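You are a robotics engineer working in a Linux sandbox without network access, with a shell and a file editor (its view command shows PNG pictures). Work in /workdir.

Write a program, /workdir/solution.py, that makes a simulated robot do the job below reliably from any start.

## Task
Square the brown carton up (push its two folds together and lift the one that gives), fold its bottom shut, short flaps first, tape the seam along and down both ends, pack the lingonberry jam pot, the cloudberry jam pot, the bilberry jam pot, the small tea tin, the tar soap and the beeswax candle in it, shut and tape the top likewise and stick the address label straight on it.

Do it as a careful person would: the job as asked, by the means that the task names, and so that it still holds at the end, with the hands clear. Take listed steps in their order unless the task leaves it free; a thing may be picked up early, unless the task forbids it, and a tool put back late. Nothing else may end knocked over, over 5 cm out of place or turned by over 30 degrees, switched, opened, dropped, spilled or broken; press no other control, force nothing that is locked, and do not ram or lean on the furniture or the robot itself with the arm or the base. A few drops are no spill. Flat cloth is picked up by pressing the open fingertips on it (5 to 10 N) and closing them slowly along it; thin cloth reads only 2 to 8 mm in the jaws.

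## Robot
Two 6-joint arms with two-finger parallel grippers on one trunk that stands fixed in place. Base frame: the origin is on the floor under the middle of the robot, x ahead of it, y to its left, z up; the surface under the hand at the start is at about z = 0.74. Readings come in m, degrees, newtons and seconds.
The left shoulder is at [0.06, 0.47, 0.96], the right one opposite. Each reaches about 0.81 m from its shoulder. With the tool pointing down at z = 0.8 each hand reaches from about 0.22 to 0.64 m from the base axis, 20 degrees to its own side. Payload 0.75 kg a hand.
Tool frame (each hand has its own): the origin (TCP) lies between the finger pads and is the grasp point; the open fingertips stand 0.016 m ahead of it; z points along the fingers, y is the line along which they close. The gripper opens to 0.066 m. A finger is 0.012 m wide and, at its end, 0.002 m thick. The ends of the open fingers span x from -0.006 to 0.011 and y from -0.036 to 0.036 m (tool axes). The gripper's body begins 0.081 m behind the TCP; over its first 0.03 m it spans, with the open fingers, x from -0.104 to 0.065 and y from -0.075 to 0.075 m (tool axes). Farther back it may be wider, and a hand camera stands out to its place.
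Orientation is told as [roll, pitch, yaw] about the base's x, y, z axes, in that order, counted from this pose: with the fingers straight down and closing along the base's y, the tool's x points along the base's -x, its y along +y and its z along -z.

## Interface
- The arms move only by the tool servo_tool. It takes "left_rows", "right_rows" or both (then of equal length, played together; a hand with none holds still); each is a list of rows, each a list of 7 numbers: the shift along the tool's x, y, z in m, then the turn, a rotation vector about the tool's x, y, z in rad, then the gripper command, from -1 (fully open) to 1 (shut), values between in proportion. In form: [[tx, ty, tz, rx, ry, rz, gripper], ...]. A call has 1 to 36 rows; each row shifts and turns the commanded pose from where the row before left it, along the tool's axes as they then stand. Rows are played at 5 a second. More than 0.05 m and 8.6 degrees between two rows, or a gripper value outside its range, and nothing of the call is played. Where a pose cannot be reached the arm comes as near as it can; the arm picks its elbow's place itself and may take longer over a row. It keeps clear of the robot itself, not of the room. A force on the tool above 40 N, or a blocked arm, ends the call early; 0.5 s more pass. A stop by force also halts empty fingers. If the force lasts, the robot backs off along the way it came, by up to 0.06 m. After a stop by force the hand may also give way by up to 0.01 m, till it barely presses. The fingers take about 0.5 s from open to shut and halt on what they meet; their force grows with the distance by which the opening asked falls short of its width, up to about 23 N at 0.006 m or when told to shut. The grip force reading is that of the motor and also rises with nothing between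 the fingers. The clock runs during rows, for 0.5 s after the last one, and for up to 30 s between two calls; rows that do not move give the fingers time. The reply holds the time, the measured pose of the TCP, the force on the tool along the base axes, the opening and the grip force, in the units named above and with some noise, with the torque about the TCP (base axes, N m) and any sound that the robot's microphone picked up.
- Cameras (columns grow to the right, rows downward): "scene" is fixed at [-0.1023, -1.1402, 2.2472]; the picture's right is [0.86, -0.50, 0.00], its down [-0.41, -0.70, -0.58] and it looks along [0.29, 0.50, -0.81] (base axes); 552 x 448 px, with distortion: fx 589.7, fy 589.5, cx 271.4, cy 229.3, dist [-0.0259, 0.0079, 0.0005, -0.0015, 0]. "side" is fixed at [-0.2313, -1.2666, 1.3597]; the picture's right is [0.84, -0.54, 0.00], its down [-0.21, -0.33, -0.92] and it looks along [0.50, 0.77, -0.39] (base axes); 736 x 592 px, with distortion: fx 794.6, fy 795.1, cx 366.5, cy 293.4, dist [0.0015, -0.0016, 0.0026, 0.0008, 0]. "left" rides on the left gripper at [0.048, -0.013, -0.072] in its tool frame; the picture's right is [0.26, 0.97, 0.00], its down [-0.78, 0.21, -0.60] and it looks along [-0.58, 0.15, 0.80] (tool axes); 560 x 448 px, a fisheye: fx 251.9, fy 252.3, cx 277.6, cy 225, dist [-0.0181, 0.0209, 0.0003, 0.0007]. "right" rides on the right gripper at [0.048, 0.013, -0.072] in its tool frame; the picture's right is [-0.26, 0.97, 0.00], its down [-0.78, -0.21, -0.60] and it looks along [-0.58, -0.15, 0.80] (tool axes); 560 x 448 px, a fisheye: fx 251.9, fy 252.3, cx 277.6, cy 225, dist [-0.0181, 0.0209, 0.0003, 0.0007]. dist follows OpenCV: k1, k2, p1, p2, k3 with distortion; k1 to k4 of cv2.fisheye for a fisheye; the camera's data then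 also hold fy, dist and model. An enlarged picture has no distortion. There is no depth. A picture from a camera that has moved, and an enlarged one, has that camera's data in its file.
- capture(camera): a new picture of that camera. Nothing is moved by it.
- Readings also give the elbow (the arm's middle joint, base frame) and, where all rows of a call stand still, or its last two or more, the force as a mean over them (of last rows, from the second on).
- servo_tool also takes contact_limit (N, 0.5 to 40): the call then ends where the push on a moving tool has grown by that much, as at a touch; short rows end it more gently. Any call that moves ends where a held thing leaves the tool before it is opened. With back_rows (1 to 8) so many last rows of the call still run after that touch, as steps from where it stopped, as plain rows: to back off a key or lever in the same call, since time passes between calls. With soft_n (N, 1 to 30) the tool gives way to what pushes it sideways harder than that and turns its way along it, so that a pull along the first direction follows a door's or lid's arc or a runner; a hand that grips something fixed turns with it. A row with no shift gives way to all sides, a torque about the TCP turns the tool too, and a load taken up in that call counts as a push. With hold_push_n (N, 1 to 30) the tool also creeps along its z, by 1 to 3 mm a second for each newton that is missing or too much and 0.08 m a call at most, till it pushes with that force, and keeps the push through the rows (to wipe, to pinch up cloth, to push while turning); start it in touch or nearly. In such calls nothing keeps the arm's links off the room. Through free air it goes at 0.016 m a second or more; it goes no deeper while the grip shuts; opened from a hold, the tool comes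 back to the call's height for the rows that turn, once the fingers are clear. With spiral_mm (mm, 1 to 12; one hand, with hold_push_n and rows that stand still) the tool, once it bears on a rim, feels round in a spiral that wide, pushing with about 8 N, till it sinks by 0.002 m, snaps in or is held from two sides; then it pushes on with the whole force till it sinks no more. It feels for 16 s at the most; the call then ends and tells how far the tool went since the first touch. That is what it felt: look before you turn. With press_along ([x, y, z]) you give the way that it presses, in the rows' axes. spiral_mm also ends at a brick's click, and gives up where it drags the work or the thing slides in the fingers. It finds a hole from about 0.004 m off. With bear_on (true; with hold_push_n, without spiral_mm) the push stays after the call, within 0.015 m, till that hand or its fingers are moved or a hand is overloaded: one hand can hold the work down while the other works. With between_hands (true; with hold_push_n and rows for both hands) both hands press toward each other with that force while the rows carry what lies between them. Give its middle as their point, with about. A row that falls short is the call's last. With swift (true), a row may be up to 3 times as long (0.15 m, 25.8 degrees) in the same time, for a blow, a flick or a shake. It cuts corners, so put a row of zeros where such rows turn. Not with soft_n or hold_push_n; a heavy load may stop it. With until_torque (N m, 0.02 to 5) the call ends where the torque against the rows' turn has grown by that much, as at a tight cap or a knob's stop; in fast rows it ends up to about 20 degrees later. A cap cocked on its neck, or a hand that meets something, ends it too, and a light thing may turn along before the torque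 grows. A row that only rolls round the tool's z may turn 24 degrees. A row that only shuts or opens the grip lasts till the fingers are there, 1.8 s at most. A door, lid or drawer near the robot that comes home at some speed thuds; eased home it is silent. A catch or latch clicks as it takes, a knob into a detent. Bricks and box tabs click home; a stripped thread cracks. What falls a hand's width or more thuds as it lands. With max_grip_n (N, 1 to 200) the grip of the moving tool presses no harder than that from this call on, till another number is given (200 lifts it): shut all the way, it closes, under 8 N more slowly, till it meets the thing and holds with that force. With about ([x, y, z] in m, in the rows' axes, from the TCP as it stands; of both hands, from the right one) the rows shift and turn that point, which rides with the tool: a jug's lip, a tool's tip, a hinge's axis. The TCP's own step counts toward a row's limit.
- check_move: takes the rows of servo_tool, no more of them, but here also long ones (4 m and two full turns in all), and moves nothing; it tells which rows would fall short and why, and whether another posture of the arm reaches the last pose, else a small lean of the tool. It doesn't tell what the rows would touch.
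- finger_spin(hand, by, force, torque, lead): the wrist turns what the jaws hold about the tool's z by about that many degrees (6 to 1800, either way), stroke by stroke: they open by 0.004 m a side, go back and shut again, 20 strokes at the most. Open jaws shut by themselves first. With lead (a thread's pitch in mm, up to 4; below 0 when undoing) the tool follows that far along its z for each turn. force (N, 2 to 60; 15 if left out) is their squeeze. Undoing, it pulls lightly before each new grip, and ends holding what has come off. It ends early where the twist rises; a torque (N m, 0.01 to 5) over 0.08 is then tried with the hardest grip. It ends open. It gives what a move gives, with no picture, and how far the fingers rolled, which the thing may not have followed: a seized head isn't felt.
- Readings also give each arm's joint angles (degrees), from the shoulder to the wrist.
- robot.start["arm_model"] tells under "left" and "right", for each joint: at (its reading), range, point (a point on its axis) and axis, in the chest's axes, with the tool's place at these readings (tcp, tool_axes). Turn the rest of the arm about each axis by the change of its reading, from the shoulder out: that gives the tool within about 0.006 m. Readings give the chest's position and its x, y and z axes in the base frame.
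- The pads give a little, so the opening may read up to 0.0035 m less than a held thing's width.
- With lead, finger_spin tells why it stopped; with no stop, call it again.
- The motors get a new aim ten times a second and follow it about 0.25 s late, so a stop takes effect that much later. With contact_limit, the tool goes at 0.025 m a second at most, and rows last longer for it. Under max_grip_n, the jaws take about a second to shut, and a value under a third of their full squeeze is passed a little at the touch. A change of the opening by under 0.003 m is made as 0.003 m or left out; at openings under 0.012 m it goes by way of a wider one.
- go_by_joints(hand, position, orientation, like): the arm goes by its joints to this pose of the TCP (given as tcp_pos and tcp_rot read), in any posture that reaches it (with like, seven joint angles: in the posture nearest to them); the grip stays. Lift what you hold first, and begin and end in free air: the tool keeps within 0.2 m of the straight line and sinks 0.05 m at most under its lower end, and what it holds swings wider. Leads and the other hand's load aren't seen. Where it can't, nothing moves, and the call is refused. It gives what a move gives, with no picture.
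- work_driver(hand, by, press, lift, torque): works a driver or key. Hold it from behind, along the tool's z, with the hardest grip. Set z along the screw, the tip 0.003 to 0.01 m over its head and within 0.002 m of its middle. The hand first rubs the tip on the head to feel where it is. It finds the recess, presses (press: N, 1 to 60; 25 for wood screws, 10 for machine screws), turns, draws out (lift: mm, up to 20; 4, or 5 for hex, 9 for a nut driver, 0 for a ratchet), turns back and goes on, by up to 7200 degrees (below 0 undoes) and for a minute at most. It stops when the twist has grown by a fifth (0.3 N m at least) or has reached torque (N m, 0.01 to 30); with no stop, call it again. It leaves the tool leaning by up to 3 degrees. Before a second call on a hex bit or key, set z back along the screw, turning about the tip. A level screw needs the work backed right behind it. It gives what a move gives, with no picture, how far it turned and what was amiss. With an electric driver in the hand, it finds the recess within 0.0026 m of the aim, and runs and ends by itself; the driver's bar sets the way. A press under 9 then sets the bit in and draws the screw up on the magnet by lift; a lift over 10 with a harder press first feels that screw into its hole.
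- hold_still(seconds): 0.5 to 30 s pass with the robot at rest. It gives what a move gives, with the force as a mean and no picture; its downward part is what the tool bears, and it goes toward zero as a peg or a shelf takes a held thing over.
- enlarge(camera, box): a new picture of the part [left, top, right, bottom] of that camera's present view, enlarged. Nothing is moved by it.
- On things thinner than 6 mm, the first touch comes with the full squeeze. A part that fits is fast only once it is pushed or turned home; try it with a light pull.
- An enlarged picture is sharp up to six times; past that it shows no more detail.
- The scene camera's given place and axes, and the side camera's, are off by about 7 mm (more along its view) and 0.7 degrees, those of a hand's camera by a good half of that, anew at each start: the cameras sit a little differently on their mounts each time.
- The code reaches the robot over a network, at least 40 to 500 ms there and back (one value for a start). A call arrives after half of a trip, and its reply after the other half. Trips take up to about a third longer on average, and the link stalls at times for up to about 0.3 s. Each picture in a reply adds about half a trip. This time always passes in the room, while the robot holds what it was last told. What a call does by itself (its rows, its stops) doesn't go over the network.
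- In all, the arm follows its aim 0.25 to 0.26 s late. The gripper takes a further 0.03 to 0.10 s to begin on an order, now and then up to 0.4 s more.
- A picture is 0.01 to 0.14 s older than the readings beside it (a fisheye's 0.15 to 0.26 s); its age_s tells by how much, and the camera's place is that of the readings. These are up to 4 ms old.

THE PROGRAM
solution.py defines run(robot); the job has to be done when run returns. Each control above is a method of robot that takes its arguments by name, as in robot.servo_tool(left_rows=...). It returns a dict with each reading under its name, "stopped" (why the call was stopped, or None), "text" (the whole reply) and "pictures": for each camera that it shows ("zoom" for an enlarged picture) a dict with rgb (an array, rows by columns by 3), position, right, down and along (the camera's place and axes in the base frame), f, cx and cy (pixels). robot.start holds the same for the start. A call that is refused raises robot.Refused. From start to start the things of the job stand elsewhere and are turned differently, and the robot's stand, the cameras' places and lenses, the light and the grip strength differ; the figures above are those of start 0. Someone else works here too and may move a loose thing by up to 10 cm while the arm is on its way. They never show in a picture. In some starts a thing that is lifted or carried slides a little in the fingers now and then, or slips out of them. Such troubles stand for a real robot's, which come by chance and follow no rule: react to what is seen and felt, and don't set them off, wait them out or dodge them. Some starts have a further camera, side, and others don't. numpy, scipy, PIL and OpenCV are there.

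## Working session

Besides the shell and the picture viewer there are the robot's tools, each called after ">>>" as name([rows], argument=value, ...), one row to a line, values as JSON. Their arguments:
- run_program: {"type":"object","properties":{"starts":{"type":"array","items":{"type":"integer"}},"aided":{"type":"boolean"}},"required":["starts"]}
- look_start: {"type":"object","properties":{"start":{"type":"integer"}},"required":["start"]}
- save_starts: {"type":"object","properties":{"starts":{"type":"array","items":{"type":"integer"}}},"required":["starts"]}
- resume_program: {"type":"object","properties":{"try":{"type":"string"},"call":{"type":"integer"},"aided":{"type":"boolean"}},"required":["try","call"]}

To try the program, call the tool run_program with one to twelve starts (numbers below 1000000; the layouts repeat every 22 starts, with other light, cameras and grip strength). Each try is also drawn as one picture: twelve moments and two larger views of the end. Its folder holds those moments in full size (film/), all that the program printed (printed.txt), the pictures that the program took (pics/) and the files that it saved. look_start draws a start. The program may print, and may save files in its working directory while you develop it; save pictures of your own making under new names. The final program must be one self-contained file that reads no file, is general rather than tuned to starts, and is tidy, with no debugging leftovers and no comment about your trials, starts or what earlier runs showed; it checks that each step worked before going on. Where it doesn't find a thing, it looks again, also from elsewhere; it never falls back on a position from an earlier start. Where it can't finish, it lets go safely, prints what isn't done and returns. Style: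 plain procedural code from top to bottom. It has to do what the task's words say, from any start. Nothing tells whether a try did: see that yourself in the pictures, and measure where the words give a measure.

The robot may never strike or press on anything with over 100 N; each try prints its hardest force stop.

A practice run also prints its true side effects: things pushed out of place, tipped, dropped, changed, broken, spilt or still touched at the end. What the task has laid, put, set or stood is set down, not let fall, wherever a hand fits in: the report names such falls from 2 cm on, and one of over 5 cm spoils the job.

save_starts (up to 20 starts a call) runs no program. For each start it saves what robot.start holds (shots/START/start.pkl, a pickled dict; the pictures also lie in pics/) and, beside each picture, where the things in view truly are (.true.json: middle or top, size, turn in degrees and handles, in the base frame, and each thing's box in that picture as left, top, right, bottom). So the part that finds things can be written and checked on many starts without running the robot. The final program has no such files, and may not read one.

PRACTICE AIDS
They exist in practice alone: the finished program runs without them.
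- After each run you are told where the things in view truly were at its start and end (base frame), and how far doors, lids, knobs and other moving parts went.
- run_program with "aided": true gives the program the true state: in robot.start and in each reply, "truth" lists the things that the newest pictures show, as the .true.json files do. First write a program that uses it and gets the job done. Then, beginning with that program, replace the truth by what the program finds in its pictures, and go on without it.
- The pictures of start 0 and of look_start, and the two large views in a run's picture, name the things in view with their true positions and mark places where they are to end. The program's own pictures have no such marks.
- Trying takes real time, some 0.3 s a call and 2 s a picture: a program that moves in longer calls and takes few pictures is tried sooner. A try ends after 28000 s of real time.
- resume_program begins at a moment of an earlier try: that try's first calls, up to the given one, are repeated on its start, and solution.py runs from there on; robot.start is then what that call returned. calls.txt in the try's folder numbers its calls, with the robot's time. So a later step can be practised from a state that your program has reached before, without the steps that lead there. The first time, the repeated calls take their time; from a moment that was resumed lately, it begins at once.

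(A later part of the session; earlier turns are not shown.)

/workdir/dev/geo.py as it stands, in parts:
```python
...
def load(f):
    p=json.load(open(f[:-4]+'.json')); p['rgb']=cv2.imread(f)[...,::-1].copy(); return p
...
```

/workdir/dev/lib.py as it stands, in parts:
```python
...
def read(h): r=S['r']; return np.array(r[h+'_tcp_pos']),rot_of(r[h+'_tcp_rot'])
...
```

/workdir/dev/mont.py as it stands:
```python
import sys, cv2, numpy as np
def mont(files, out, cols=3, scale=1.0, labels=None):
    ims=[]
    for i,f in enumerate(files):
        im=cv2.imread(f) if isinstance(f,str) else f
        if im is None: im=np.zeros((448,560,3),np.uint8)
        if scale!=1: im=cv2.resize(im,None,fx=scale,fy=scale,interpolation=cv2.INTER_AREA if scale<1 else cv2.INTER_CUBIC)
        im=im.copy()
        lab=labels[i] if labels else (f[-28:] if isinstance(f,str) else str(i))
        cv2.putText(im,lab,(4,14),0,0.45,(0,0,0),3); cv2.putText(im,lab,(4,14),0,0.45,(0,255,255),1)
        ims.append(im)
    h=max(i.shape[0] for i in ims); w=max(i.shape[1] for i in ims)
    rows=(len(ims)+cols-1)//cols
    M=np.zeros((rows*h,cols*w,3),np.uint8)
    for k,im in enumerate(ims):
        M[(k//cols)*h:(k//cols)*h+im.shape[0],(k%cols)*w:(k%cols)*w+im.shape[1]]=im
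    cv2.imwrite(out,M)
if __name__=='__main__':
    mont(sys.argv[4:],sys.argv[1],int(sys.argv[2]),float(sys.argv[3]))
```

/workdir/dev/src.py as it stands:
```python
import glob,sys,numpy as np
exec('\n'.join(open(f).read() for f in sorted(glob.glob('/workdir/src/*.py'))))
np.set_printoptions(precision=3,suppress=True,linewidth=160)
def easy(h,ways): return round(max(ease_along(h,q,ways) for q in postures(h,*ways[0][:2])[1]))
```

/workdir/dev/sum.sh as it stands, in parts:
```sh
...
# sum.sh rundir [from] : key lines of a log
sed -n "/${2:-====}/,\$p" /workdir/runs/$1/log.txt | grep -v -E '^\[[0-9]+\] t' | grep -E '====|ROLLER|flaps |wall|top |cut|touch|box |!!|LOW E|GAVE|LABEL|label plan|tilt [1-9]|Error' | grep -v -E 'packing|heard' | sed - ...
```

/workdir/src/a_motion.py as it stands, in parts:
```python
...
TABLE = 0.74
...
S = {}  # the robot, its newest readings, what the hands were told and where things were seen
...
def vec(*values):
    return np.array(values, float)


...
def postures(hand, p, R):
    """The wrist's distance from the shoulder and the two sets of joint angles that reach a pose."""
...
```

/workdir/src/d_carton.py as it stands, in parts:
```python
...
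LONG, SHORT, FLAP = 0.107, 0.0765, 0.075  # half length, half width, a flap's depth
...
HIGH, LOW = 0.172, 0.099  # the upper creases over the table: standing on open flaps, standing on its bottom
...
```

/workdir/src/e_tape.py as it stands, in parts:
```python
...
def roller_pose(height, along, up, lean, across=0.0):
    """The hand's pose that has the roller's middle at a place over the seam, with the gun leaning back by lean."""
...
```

```bash
cd /workdir && sed -n '/^wall 1 True/,/^wall -1/p' runs/083_start11/log.txt | grep -v press_on_wall | sed -E 's/ +/ /g; s/\[ /[/g; s/ \]/]/g; s/([ [-])0\./\1./g; s/ j \[.*//; s/ t[0-9]+ / /; s/ gap [0-9]+//; s/np.float64//g; s/(\.[0-9]{3})[0-9]+/\1/g' | cut -c1-125 | head -32; grep -E 'hold_lid|press_down.* l ' runs/083_start11/log.txt | head -3 | cut -c1-140
```

```text
wall 1 True 0 0
wall at .014
[282] tape_seam:1118 r p [.492 -.138 1.158] e [1 6 9] [1 1 0] b [-1 4 32] F [-13 -4 -11]
[283] !! ['heard: rip']
[283] press_down:217 r p [.496 -.136 1.132] e [5 9 -17] [2 1 0] b [-1 4 32] F [13 5 7]
 down ((0.100), (0.012)) heard: rip
[284] !! ['heard: rip, rip']
[284] press_down:217 r p [.407 -.133 1.132] e [7 7 0] [1 0 0] b [-1 4 32] F [11 5 4]
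 end ((0.014), (0.012))
top 3
 @286 bb=90 K=93 fb=90 lb=90 rb=90 R=87 [.402, -.051, .864] 177.0 90
 ROLLER true [9. 3. 1.] lean 8 tilt 96 yaw 2 read 14 13 box [.394 -.128 .74] -3.0
[287] tape_seam:1121 l p [.333 -.074 .926] e [-14 -14 -8] [-3 -1 -1] b [-1 -1 8] F [-4 -1 17]
[288] hold_lid:852 l p [.333 -.075 .925] e [-14 -15 11] [-5 0 -1] b [-1 -1 8] F [-10 11 29]
[289] press_down:217 l p [.333 -.075 .926] e [-14 -15 11] [-5 0 -1] b [-1 -1 8] F [-5 0 19]
[290] press_down:217 r p [.404 -.131 1.132] e [4 9 0] [2 1 0] b [-1 4 32] F [7 4 4]
 down ((0.010), (0.011)) 
[291] !! ['heard: snap']
[291] press_down:217 r p [.287 -.125 1.133] e [4 9 1] [1 0 0] b [-1 4 32] F [7 6 4]
 end ((-.104), (0.012))
top 0
 @293 bb=90 K=93 fb=90 rb=90 rt=0 R=87 [.411, -.022, .863] 171.0 90
 ROLLER true [-101. -41. .] lean 9 tilt 95 yaw 9 read -104 13 box [.396 -.097 .74] -9.0
[294] tape_seam:1125 l p [.361 -.125 .927] e [-8 -8 -7] [-3 0 -1] b [-1 -1 8] F [-8 11 17]
[295] hold_lid:852 l p [.36 -.129 .927] e [-8 -12 12] [-5 0 0] b [-1 -1 8] F [-10 14 27]
[296] press_down:217 l p [.361 -.129 .927] e [-8 -11 12] [-5 0 0] b [-1 -1 8] F [-5 3 19]
[297] tape_seam:1127 r p [.286 -.127 1.153] e [1 7 -7] [1 1 0] b [-1 4 32] F [-3 -3 -9]
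[298] settle_gun:1032 r p [.091 -.112 1.071] e [2 6 2] [2 1 -1] b [-1 4 32] F [1 0 0]
[299] settle_gun:1032 r p [.088 -.116 1.025] e [0 2 1] [0 0 0] b [-3 -1 30] F [0 0 0]
[300] settle_gun:1032 r p [.088 -.118 1.023] e [0 0 -2] [0 0 0] b [-3 -2 30] F [-2 3 -1]
 @302 bb=90 K=93 fb=90 lb=90 rb=90 R=87 [.437, -.074, .864] 171.0 91
 ROLLER true [-165. -6. -22.] lean 62 tilt 93 yaw 8 read -142 -15 box [.422 -.149 .74] -9.0
[241] t339 hold_lid:852 l p [ 0.331 -0.129  0.929] e [ 0  0 15] [-2  0  0] b [-1 -1  8] F [-4  7 10] gap 0 j [ -59   37   84 -105   22  -64]
[242] t341 press_down:217 l p [ 0.332 -0.133  0.928] e [ 1 -4 14] [-3 -1  0] b [-1 -1  8] F [-2  4 16] gap 0 j [ -59   38   84 -110   23  -5
[288] t403 hold_lid:852 l p [ 0.333 -0.075  0.925] e [-14 -15  11] [-5  0 -1] b [-1 -1  8] F [-10  11  29] gap 0 j [ -55   32   98 -119   32
```

```bash
cd /workdir && for s in 11 14 13; do echo "# $s"; sed -n '/^touch/,/^wall 1/p' runs/083_start$s/log.txt | grep -E 'press_on_wall' | sed -E 's/ +/ /g; s/\[ /[/g; s/ \]/]/g; s/([ [-])0\./\1./g; s/ j \[.*//; s/.* r p//; s/ gap [0-9]+//; s/ b \[[^]]*\]//; s/\] \[[^]]*\] F/] F/' | tr '\n' ';'; echo; grep -m1 'take_gun.*gap 2' runs/083_start$s/log.txt | grep -o 'gap.*j'; done; python3 - <<'EOF'
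import json,glob
for s in (11,14,13,9):
    f=sorted(glob.glob(f'/workdir/runs/083_start{s}/p*tape_seam_left.json'))[1]; d=json.load(open(f)); print(s,d['now']['right_gripper_force'])
EOF
cd runs/083_start14; python3 ../../dev/mont.py /workdir/v/m.png 3 0.9 $(ls p*tape_seam_scene.png | sed -n '3p;11p') $(ls ../083_start11/p*tape_seam_scene.png | sed -n '3p')
```

```text
# 11
 [.491 -.144 1.072] e [4 1 -18] F [14 5 -3]; [.486 -.143 1.084] e [5 1 -6] F [14 6 -2]; [.483 -.144 1.089] e [7 -1 -1] F [16 5 -1]; [.48 -.147 1.09] e [9 -4 1] F [16 5 -1]; [.478 -.148 1.091] e [11 -4 1] F [16 6 -2]; [.475 -.148 1.09] e [14 -5 1] F [16 5 -2]; [.473 -.148 1.09] e [17 -5 0] F [16 6 -3];
gap 22 j
# 14
 [.481 -.119 1.072] e [3 1 -16] F [14 8 -2]; [.477 -.118 1.08] e [4 2 -8] F [14 8 -2]; [.472 -.12 1.086] e [5 0 -3] F [13 7 -1]; [.467 -.12 1.088] e [4 0 0] F [14 8 -2]; [.462 -.121 1.089] e [5 -1 1] F [15 7 -2]; [.461 -.122 1.089] e [8 -2 1] F [14 6 -2]; [.458 -.123 1.089] e [11 -3 1] F [16 7 -2]; [.454 -.124 1.089] e [12 -4 1] F [16 7 -2]; [.45 -.123 1.088] e [12 -3 0] F [17 6 -2]; [.446 -.122 1.088] e [13 -2 0] F [18 7 -2];
gap 23 j
# 13
 [.455 -.134 1.079] e [3 1 -15] F [14 7 -2]; [.451 -.134 1.088] e [4 1 -6] F [9 4 -4]; [.447 -.135 1.091] e [5 0 -3] F [13 7 -2]; [.442 -.135 1.094] e [5 0 0] F [13 6 -2]; [.438 -.136 1.095] e [6 -1 1] F [14 6 -2]; [.435 -.137 1.095] e [8 -2 1] F [15 6 -2]; [.432 -.138 1.095] e [10 -3 1] F [15 6 -2]; [.43 -.137 1.095] e [13 -3 1] F [15 6 -3]; [.427 -.138 1.095] e [15 -4 1] F [15 5 -2]; [.424 -.137 1.095] e [16 -3 1] F [17 6 -2];
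gap 22 j
11 29.9
14 22.7
13 28.0
9 32.6
```

View /workdir/v/m.png

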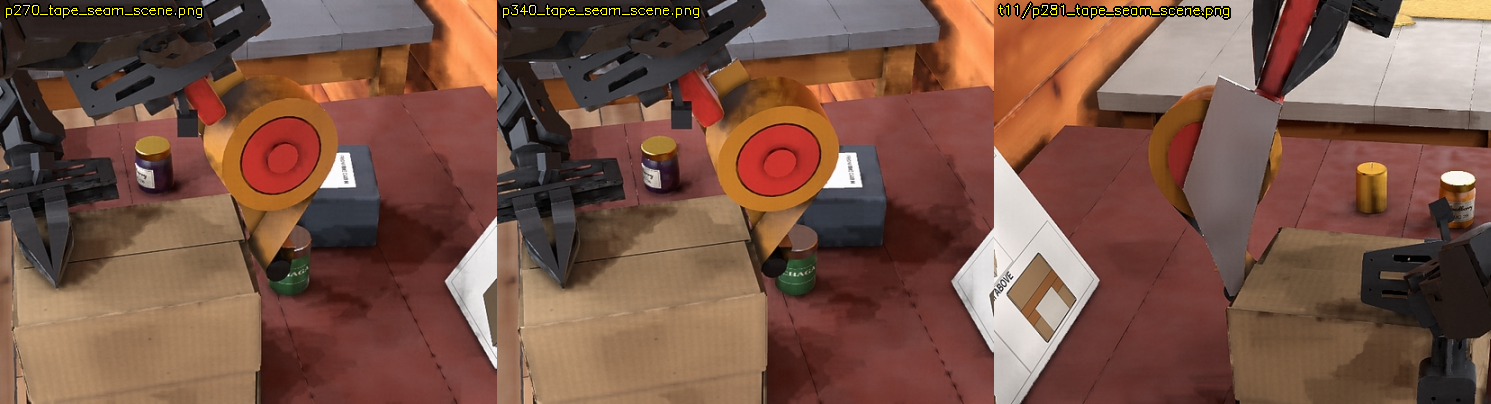

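```bash
cd /workdir && python3 - <<'EOF'
exec(open('dev/src.py').read())
S['roller offset']=0
for H in (HIGH,LOW):
  for x,y,az in ((0.37,-0.125,0),(0.39,-0.125,0),(0.41,-0.125,0),(0.41,-0.14,-8),(0.39,-0.10,5)):
    S['box']=(vec(x,y,TABLE),az)
    print(H,x,y,az,[ (l,round(postures('right',*roller_pose(H,LONG+0.03,0.035,l))[0],3),round(postures('right',*roller_pose(H,LONG+0.02,-0.015,l))[0],3)) for l in (8,12,16,20)])
EOF
```

```text
0.172 0.37 -0.125 0 [(8, 0.58, 0.545), (12, 0.561, 0.527), (16, 0.543, 0.507), (20, 0.524, 0.488)]
0.172 0.39 -0.125 0 [(8, 0.595, 0.561), (12, 0.576, 0.542), (16, 0.557, 0.523), (20, 0.538, 0.503)]
0.172 0.41 -0.125 0 [(8, 0.61, 0.577), (12, 0.591, 0.558), (16, 0.572, 0.538), (20, 0.552, 0.518)]
0.172 0.41 -0.14 -8 [(8, 0.584, 0.551), (12, 0.567, 0.533), (16, 0.549, 0.514), (20, 0.53, 0.495)]
0.172 0.39 -0.1 5 [(8, 0.617, 0.584), (12, 0.598, 0.564), (16, 0.578, 0.544), (20, 0.558, 0.524)]
0.099 0.37 -0.125 0 [(8, 0.542, 0.513), (12, 0.523, 0.493), (16, 0.503, 0.473), (20, 0.483, 0.453)]
0.099 0.39 -0.125 0 [(8, 0.558, 0.529), (12, 0.539, 0.509), (16, 0.519, 0.489), (20, 0.499, 0.469)]
0.099 0.41 -0.125 0 [(8, 0.575, 0.546), (12, 0.555, 0.526), (16, 0.535, 0.505), (20, 0.514, 0.485)]
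0.099 0.41 -0.14 -8 [(8, 0.547, 0.518), (12, 0.529, 0.499), (16, 0.51, 0.48), (20, 0.491, 0.461)]
0.099 0.39 -0.1 5 [(8, 0.582, 0.554), (12, 0.562, 0.533), (16, 0.542, 0.512), (20, 0.521, 0.492)]
```

```bash
cd /workdir && wc -l src/*.py dev/*.py && cat src/a_motion.py
```

```text
   285 src/a_motion.py
   305 src/c_goods.py
   362 src/d_carton.py
   177 src/e_tape.py
    57 src/f_flip.py
   105 src/g_label.py
    75 dev/aid.py
    11 dev/build.py
    28 dev/carve.py
    28 dev/coll.py
    94 dev/dry.py
    30 dev/e.py
    18 dev/e_close.py
    35 dev/e_flip.py
    44 dev/e_hold.py
    19 dev/e_overfold.py
    23 dev/e_short.py
    20 dev/e_stand.py
    25 dev/e_tip2.py
     1 dev/exp.py
    72 dev/flaps.py
    46 dev/geo.py
   172 dev/lib.py
     9 dev/mk.py
    19 dev/mont.py
    21 dev/ov.py
    22 dev/scan.py
     4 dev/src.py
    28 dev/t1.py
    24 dev/t2.py
    25 dev/t3.py
    20 dev/t4.py
    15 dev/t5.py
    11 dev/t6.py
    19 dev/t7.py
    18 dev/t8.py
    14 dev/tab.py
     9 dev/tab2.py
    10 dev/tv.py
    91 dev/x.py
  2391 total
"""Squares up a flat carton, seals its bottom, packs it, seals its top and labels it."""
import math

import cv2
import numpy as np
from scipy.spatial.transform import Rotation

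X, Y, Z = np.eye(3)
HANDS = ('left', 'right')
OPEN, SHUT = -1.0, 1.0
TABLE = 0.74
STRAIGHT_DOWN = np.diag([-1.0, 1.0, -1.0])
SHOULDER = {'left': np.array([0.06, 0.47, 0.96]), 'right': np.array([0.06, -0.47, 0.96])}
UPPER_ARM, FOREARM, WRIST_TO_TCP = 0.3058, 0.3, 0.1997
JOINT_LOW = np.array([-175, -100, -5, -172, -100, -172])
JOINT_HIGH = np.array([175, 68, 160, 172, 122, 172])
JOINT_SIGN = {'left': np.array([-1, 1, 1, -1, 1, -1]), 'right': np.ones(6)}

S = {}  # the robot, its newest readings, what the hands were told and where things were seen


class GiveUp(Exception):
    """A step could not be done."""


# ---------------------------------------------------------------- geometry

def vec(*values):
    return np.array(values, float)


def unit(v):
    return v / np.linalg.norm(v)


def heading(az):
    return vec(math.cos(math.radians(az)), math.sin(math.radians(az)), 0)


def axes_of(az):
    return heading(az), heading(az + 90)


def sloping(direction, degrees):
    return math.cos(math.radians(degrees)) * direction + math.sin(math.radians(degrees)) * Z


def azimuth(v):
    return float(np.degrees(np.arctan2(v[1], v[0])))


def wrap(angle, period=360):
    return (angle + period / 2) % period - period / 2


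def spin(rotvec):
    return cv2.Rodrigues(np.asarray(rotvec, float))[0]


def rotvec_of(R):
    return cv2.Rodrigues(R)[0].ravel()


def turn(axis, degrees):
    return spin(axis * math.radians(degrees))


def pointing(az, pitch=90, roll=0):
    """Tool axes for fingers that point to az, pitch below level. Roll 0 has the hand's camera below them."""
    return turn(Z, az) @ turn(Y, pitch - 90) @ STRAIGHT_DOWN @ turn(Z, -roll)


def grip_for(gap):
    return float(np.clip(1 - gap / 0.033, OPEN, SHUT))


def raised(pose, by):
    return (pose[0] + by * Z, *pose[1:])


def between(a, b, steps):
    """The poses from a (left out) to b."""
    rv = rotvec_of(a[1].T @ b[1])
    return [(a[0] + (b[0] - a[0]) * k / steps, a[1] @ spin(rv * k / steps)) for k in range(1, steps + 1)]


def steps_for(a, b, length, degrees):
    angle = np.degrees(np.linalg.norm(rotvec_of(a[1].T @ b[1])))
    return max(1, int(np.ceil(max(np.linalg.norm(b[0] - a[0]) / length, angle / degrees) - 1e-6)))


# ---------------------------------------------------------------- the arms

def postures(hand, p, R):
    """The wrist's distance from the shoulder and the two sets of joint angles that reach a pose."""
    x, y, z = (p - WRIST_TO_TCP * R[:, 2] - SHOULDER[hand]).tolist()
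    reach = math.sqrt(x * x + y * y + z * z)
    m = min(max(reach, 0.05), UPPER_ARM + FOREARM - 1e-4)
    waist, rise = math.atan2(y, x), math.atan2(z, math.hypot(x, y))
    lift = rise + math.acos((UPPER_ARM ** 2 + m * m - FOREARM ** 2) / (2 * UPPER_ARM * m))
    slope = math.acos((FOREARM ** 2 + m * m - UPPER_ARM ** 2) / (2 * FOREARM * m)) - rise
    cw, sw, cs, ss = math.cos(waist), math.sin(waist), math.cos(slope), math.sin(slope)
    M = (np.array([[cw * cs, sw * cs, -ss], [-sw, cw, 0], [cw * ss, sw * ss, cs]]) @ R).tolist()
    bend, twist = math.atan2(math.hypot(M[1][2], M[2][2]), M[0][2]), math.atan2(M[1][2], -M[2][2])
    ct, st = math.cos(twist), math.sin(twist)
    roll = math.atan2(math.sin(bend) * M[0][1] + math.cos(bend) * (ct * M[2][1] - st * M[1][1]), ct * M[1][1] + st * M[2][1])
    waist, lift, slope, twist, bend, roll = map(math.degrees, (waist, lift, slope, twist, bend, roll))
    arm = [waist, 78.8 - lift, slope + 11.2 + lift]
    return reach, np.array([arm + [twist, bend, roll], arm + [wrap(twist + 180), -bend, wrap(roll + 180)]])


def pose_of(hand, q):
    """The tool's pose at these joint angles."""
    lift = 78.8 - q[1]
    slope = q[2] - 11.2 - lift
    wrist = SHOULDER[hand] + UPPER_ARM * sloping(heading(q[0]), lift) + FOREARM * sloping(heading(q[0]), -slope)
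    R = turn(Z, q[0]) @ turn(Y, slope) @ turn(X, q[3]) @ turn(Y, q[4]) @ turn(X, q[5]) @ np.c_[-Z, Y, X]
    return wrist + WRIST_TO_TCP * R[:, 2], R


def ease(reach, q):
    """How far a posture is from the joints' ends, full stretch and a straight wrist, in about degrees."""
    return min((0.6 - reach) * 500, np.minimum(q - JOINT_LOW, JOINT_HIGH - q).min(), abs(q[4]) - 6)


def ease_along(hand, q, ways):
    """The least ease on the path through ways, for an arm that starts in posture q."""
    least = 90.0
    for a, b in zip([ways[0]] + list(ways), ways):
        for p, R in between(a, b, steps_for(a, b, 0.04, 10)):
            reach, options = postures(hand, p, R)
            changes = wrap(options - q)
            q = q + changes[np.abs(changes).sum(axis=1).argmin()]
            least = min(least, ease(reach, q))
    return least


def best_posture(hand, ways):
    """The ease of a path and the posture to begin it in."""
    now = joints(hand)
    rated = [(ease_along(hand, q, ways), q) for q in postures(hand, *ways[0][:2])[1]]
    return max(rated, key=lambda r: min(r[0], 12) - 0.01 * np.abs(r[1] - now).max())


def call(name, **args):
    reply = getattr(S['robot'], name)(**args)
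    if 'left_tcp_pos' in reply:
        S['now'] = reply
    S['heard'] += ' '.join(line for line in reply['text'].split('\n') if line.startswith('heard'))
    return reply


def joints(hand):
    return np.delete(np.array(S['now'][hand + '_joint angles'], float), 2) * JOINT_SIGN[hand]


def tool(hand):
    """The pose that the tool is read at."""
    R = Rotation.from_euler('xyz', S['now'][hand + '_tcp_rot'], degrees=True).as_matrix()
    return np.array(S['now'][hand + '_tcp_pos'], float), R @ STRAIGHT_DOWN


def gap(hand):
    return S['now'][hand + '_finger_gap']


def reset_aim(hand, p, R):
    S['aim'][hand] = S['told'][hand] = (p, R)
    S['bias'][hand] = np.zeros(6)


def move(left=None, right=None, speed=0.15, rate=38, rest=1, **options):
    """Lead the hands through lists of (position, axes[, grip]). Tells whether they were not stopped."""
    ways = {h: w for h, w in zip(HANDS, (left, right)) if w}
    rows = {h: [] for h in ways}
    for i in range(max(map(len, ways.values()))):
        goals = {}
        for h, w in ways.items():
            p, R, *grip = w[min(i, len(w) - 1)]
            S['aim'][h] = (p, R)
            S['grip'][h] = grip[0] if grip else S['grip'][h]
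            goals[h] = (p + S['bias'][h][:3], spin(S['bias'][h][3:]) @ R)
        steps = max(steps_for(S['told'][h], goals[h], speed / 5, rate / 5) for h in ways)
        for h in ways:
            for p, R in between(S['told'][h], goals[h], steps):
                p0, R0 = S['told'][h]
                rows[h].append([*map(float, R0.T @ (p - p0)), *map(float, rotvec_of(R0.T @ R)), S['grip'][h]])
                S['told'][h] = (p, R)
    for h in ways:
        rows[h] += [[0.0] * 6 + [S['grip'][h]]] * rest
    for i in range(0, max(map(len, rows.values())), 36):
        reply = call('servo_tool', **{h + '_rows': r[i:i + 36] for h, r in rows.items()}, **options)
        if reply['stopped'] or 'out of reach' in reply['text']:
            for h in ways:
                reset_aim(h, *tool(h))
            return False
    return True


def go(hand, *ways, **options):
    return move(**{hand: list(ways)}, **options)


def shift(hand, *offsets, **options):
    """Move the aim by offsets, each counted from where it is now."""
    p, R = S['aim'][hand]
    return go(hand, *[(p + d, R) for d in offsets], **options)


def set_grip(hand, grip, rest=4):
    return go(hand, (*S['aim'][hand], grip), rest=rest)


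def press_down(hand, push, offset, **options):
    """Move by an offset while the robot keeps a downward push. The aim follows as the tool creeps down."""
    p, R = S['aim'][hand]
    done = go(hand, (p + offset, R), hold_push_n=push, press_along=(R.T @ -Z).tolist(), **options)
    crept = tool(hand)[0][2] - S['aim'][hand][0][2]
    S['aim'][hand], S['told'][hand] = raised(S['aim'][hand], crept), raised(S['told'][hand], crept)
    return done


def trim(hand, free=None, gain=0.85):
    """The joints are soft: from now on, ask for as much more as the tool fell short, except along free."""
    (p, R), (q, Q) = S['aim'][hand], tool(hand)
    short = p - q
    if free is not None:
        short -= free * (short @ free)
    S['bias'][hand] = S['bias'][hand] + gain * np.r_[short, rotvec_of(R @ Q.T)]


def detour(hand, goal, q):
    """By how much to rise first and to come down last, so that a move by the joints clears what stands on the table."""
    blocks, now, rated = obstacles(), S['aim'][hand], []
    wanted = min(0.05, room_for(now, blocks) - 0.008, room_for(goal, blocks) - 0.008)
    for up, down in ((0, 0), (0.06, 0), (0, 0.06), (0.06, 0.06), (0.12, 0), (0, 0.12), (0.12, 0.06), (0.06, 0.12), (0.12, 0.12), (0.2, 0.12), (0.12, 0.2)):
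        ends = []
        for pose, like, by in ((now, joints(hand), up), (goal, q, down)):
            reach, options = postures(hand, *raised(pose, by)[:2])
            nearest = options[np.abs(options - like).sum(axis=1).argmin()]
            ends += [nearest] if by == 0 or ease(reach, nearest) > 0 else []
        if len(ends) == 2:
            room = min(room_for(pose_of(hand, ends[0] + s * (ends[1] - ends[0])), blocks) for s in np.linspace(0.05, 0.95, 15))
            rated.append((room, up, down))
            if room > wanted:
                break
    return max(rated)[1:]


def swing_to(hand, pose, q):
    """Go by the joints to a pose, in the posture nearest to q. Tells whether there was a way."""
    rpy = Rotation.from_matrix(pose[1] @ STRAIGHT_DOWN).as_euler('xyz', degrees=True)
    try:
        call('go_by_joints', hand=hand, position=pose[0].tolist(), orientation=rpy.tolist(),
             like=np.insert(q * JOINT_SIGN[hand], 2, 0).tolist())
    except S['robot'].Refused:
        return False
    reset_aim(hand, *pose)
    return True


def travel(hand, *ways):
    """Go through free air to the first of ways, in the posture that suits all of them."""
    q = best_posture(hand, ways)[1]
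    up, down = detour(hand, ways[0][:2], q)
    if up:
        shift(hand, up * Z, rest=0)
    if len(ways[0]) > 2 and ways[0][2] != S['grip'][hand]:
        set_grip(hand, ways[0][2], rest=0)
    goal = raised(ways[0], down)[:2]
    if not swing_to(hand, goal, q):
        start, options = joints(hand), postures(hand, *goal)[1]
        end = options[np.abs(options - q).sum(axis=1).argmin()]
        for part in (start + s * (end - start) for s in (1 / 3, 2 / 3, 1)):
            part[4] = math.copysign(max(abs(part[4]), 8), part[4])
            if not swing_to(hand, pose_of(hand, part), part):
                raise GiveUp(f'the {hand} arm finds no way')
    if down:
        go(hand, ways[0])


def begin(robot):
    S.update(robot=robot, now=robot.start, heard='', aim={}, told={}, bias={}, grip={h: OPEN for h in HANDS})
    for hand in HANDS:
        reset_aim(hand, *tool(hand))
```

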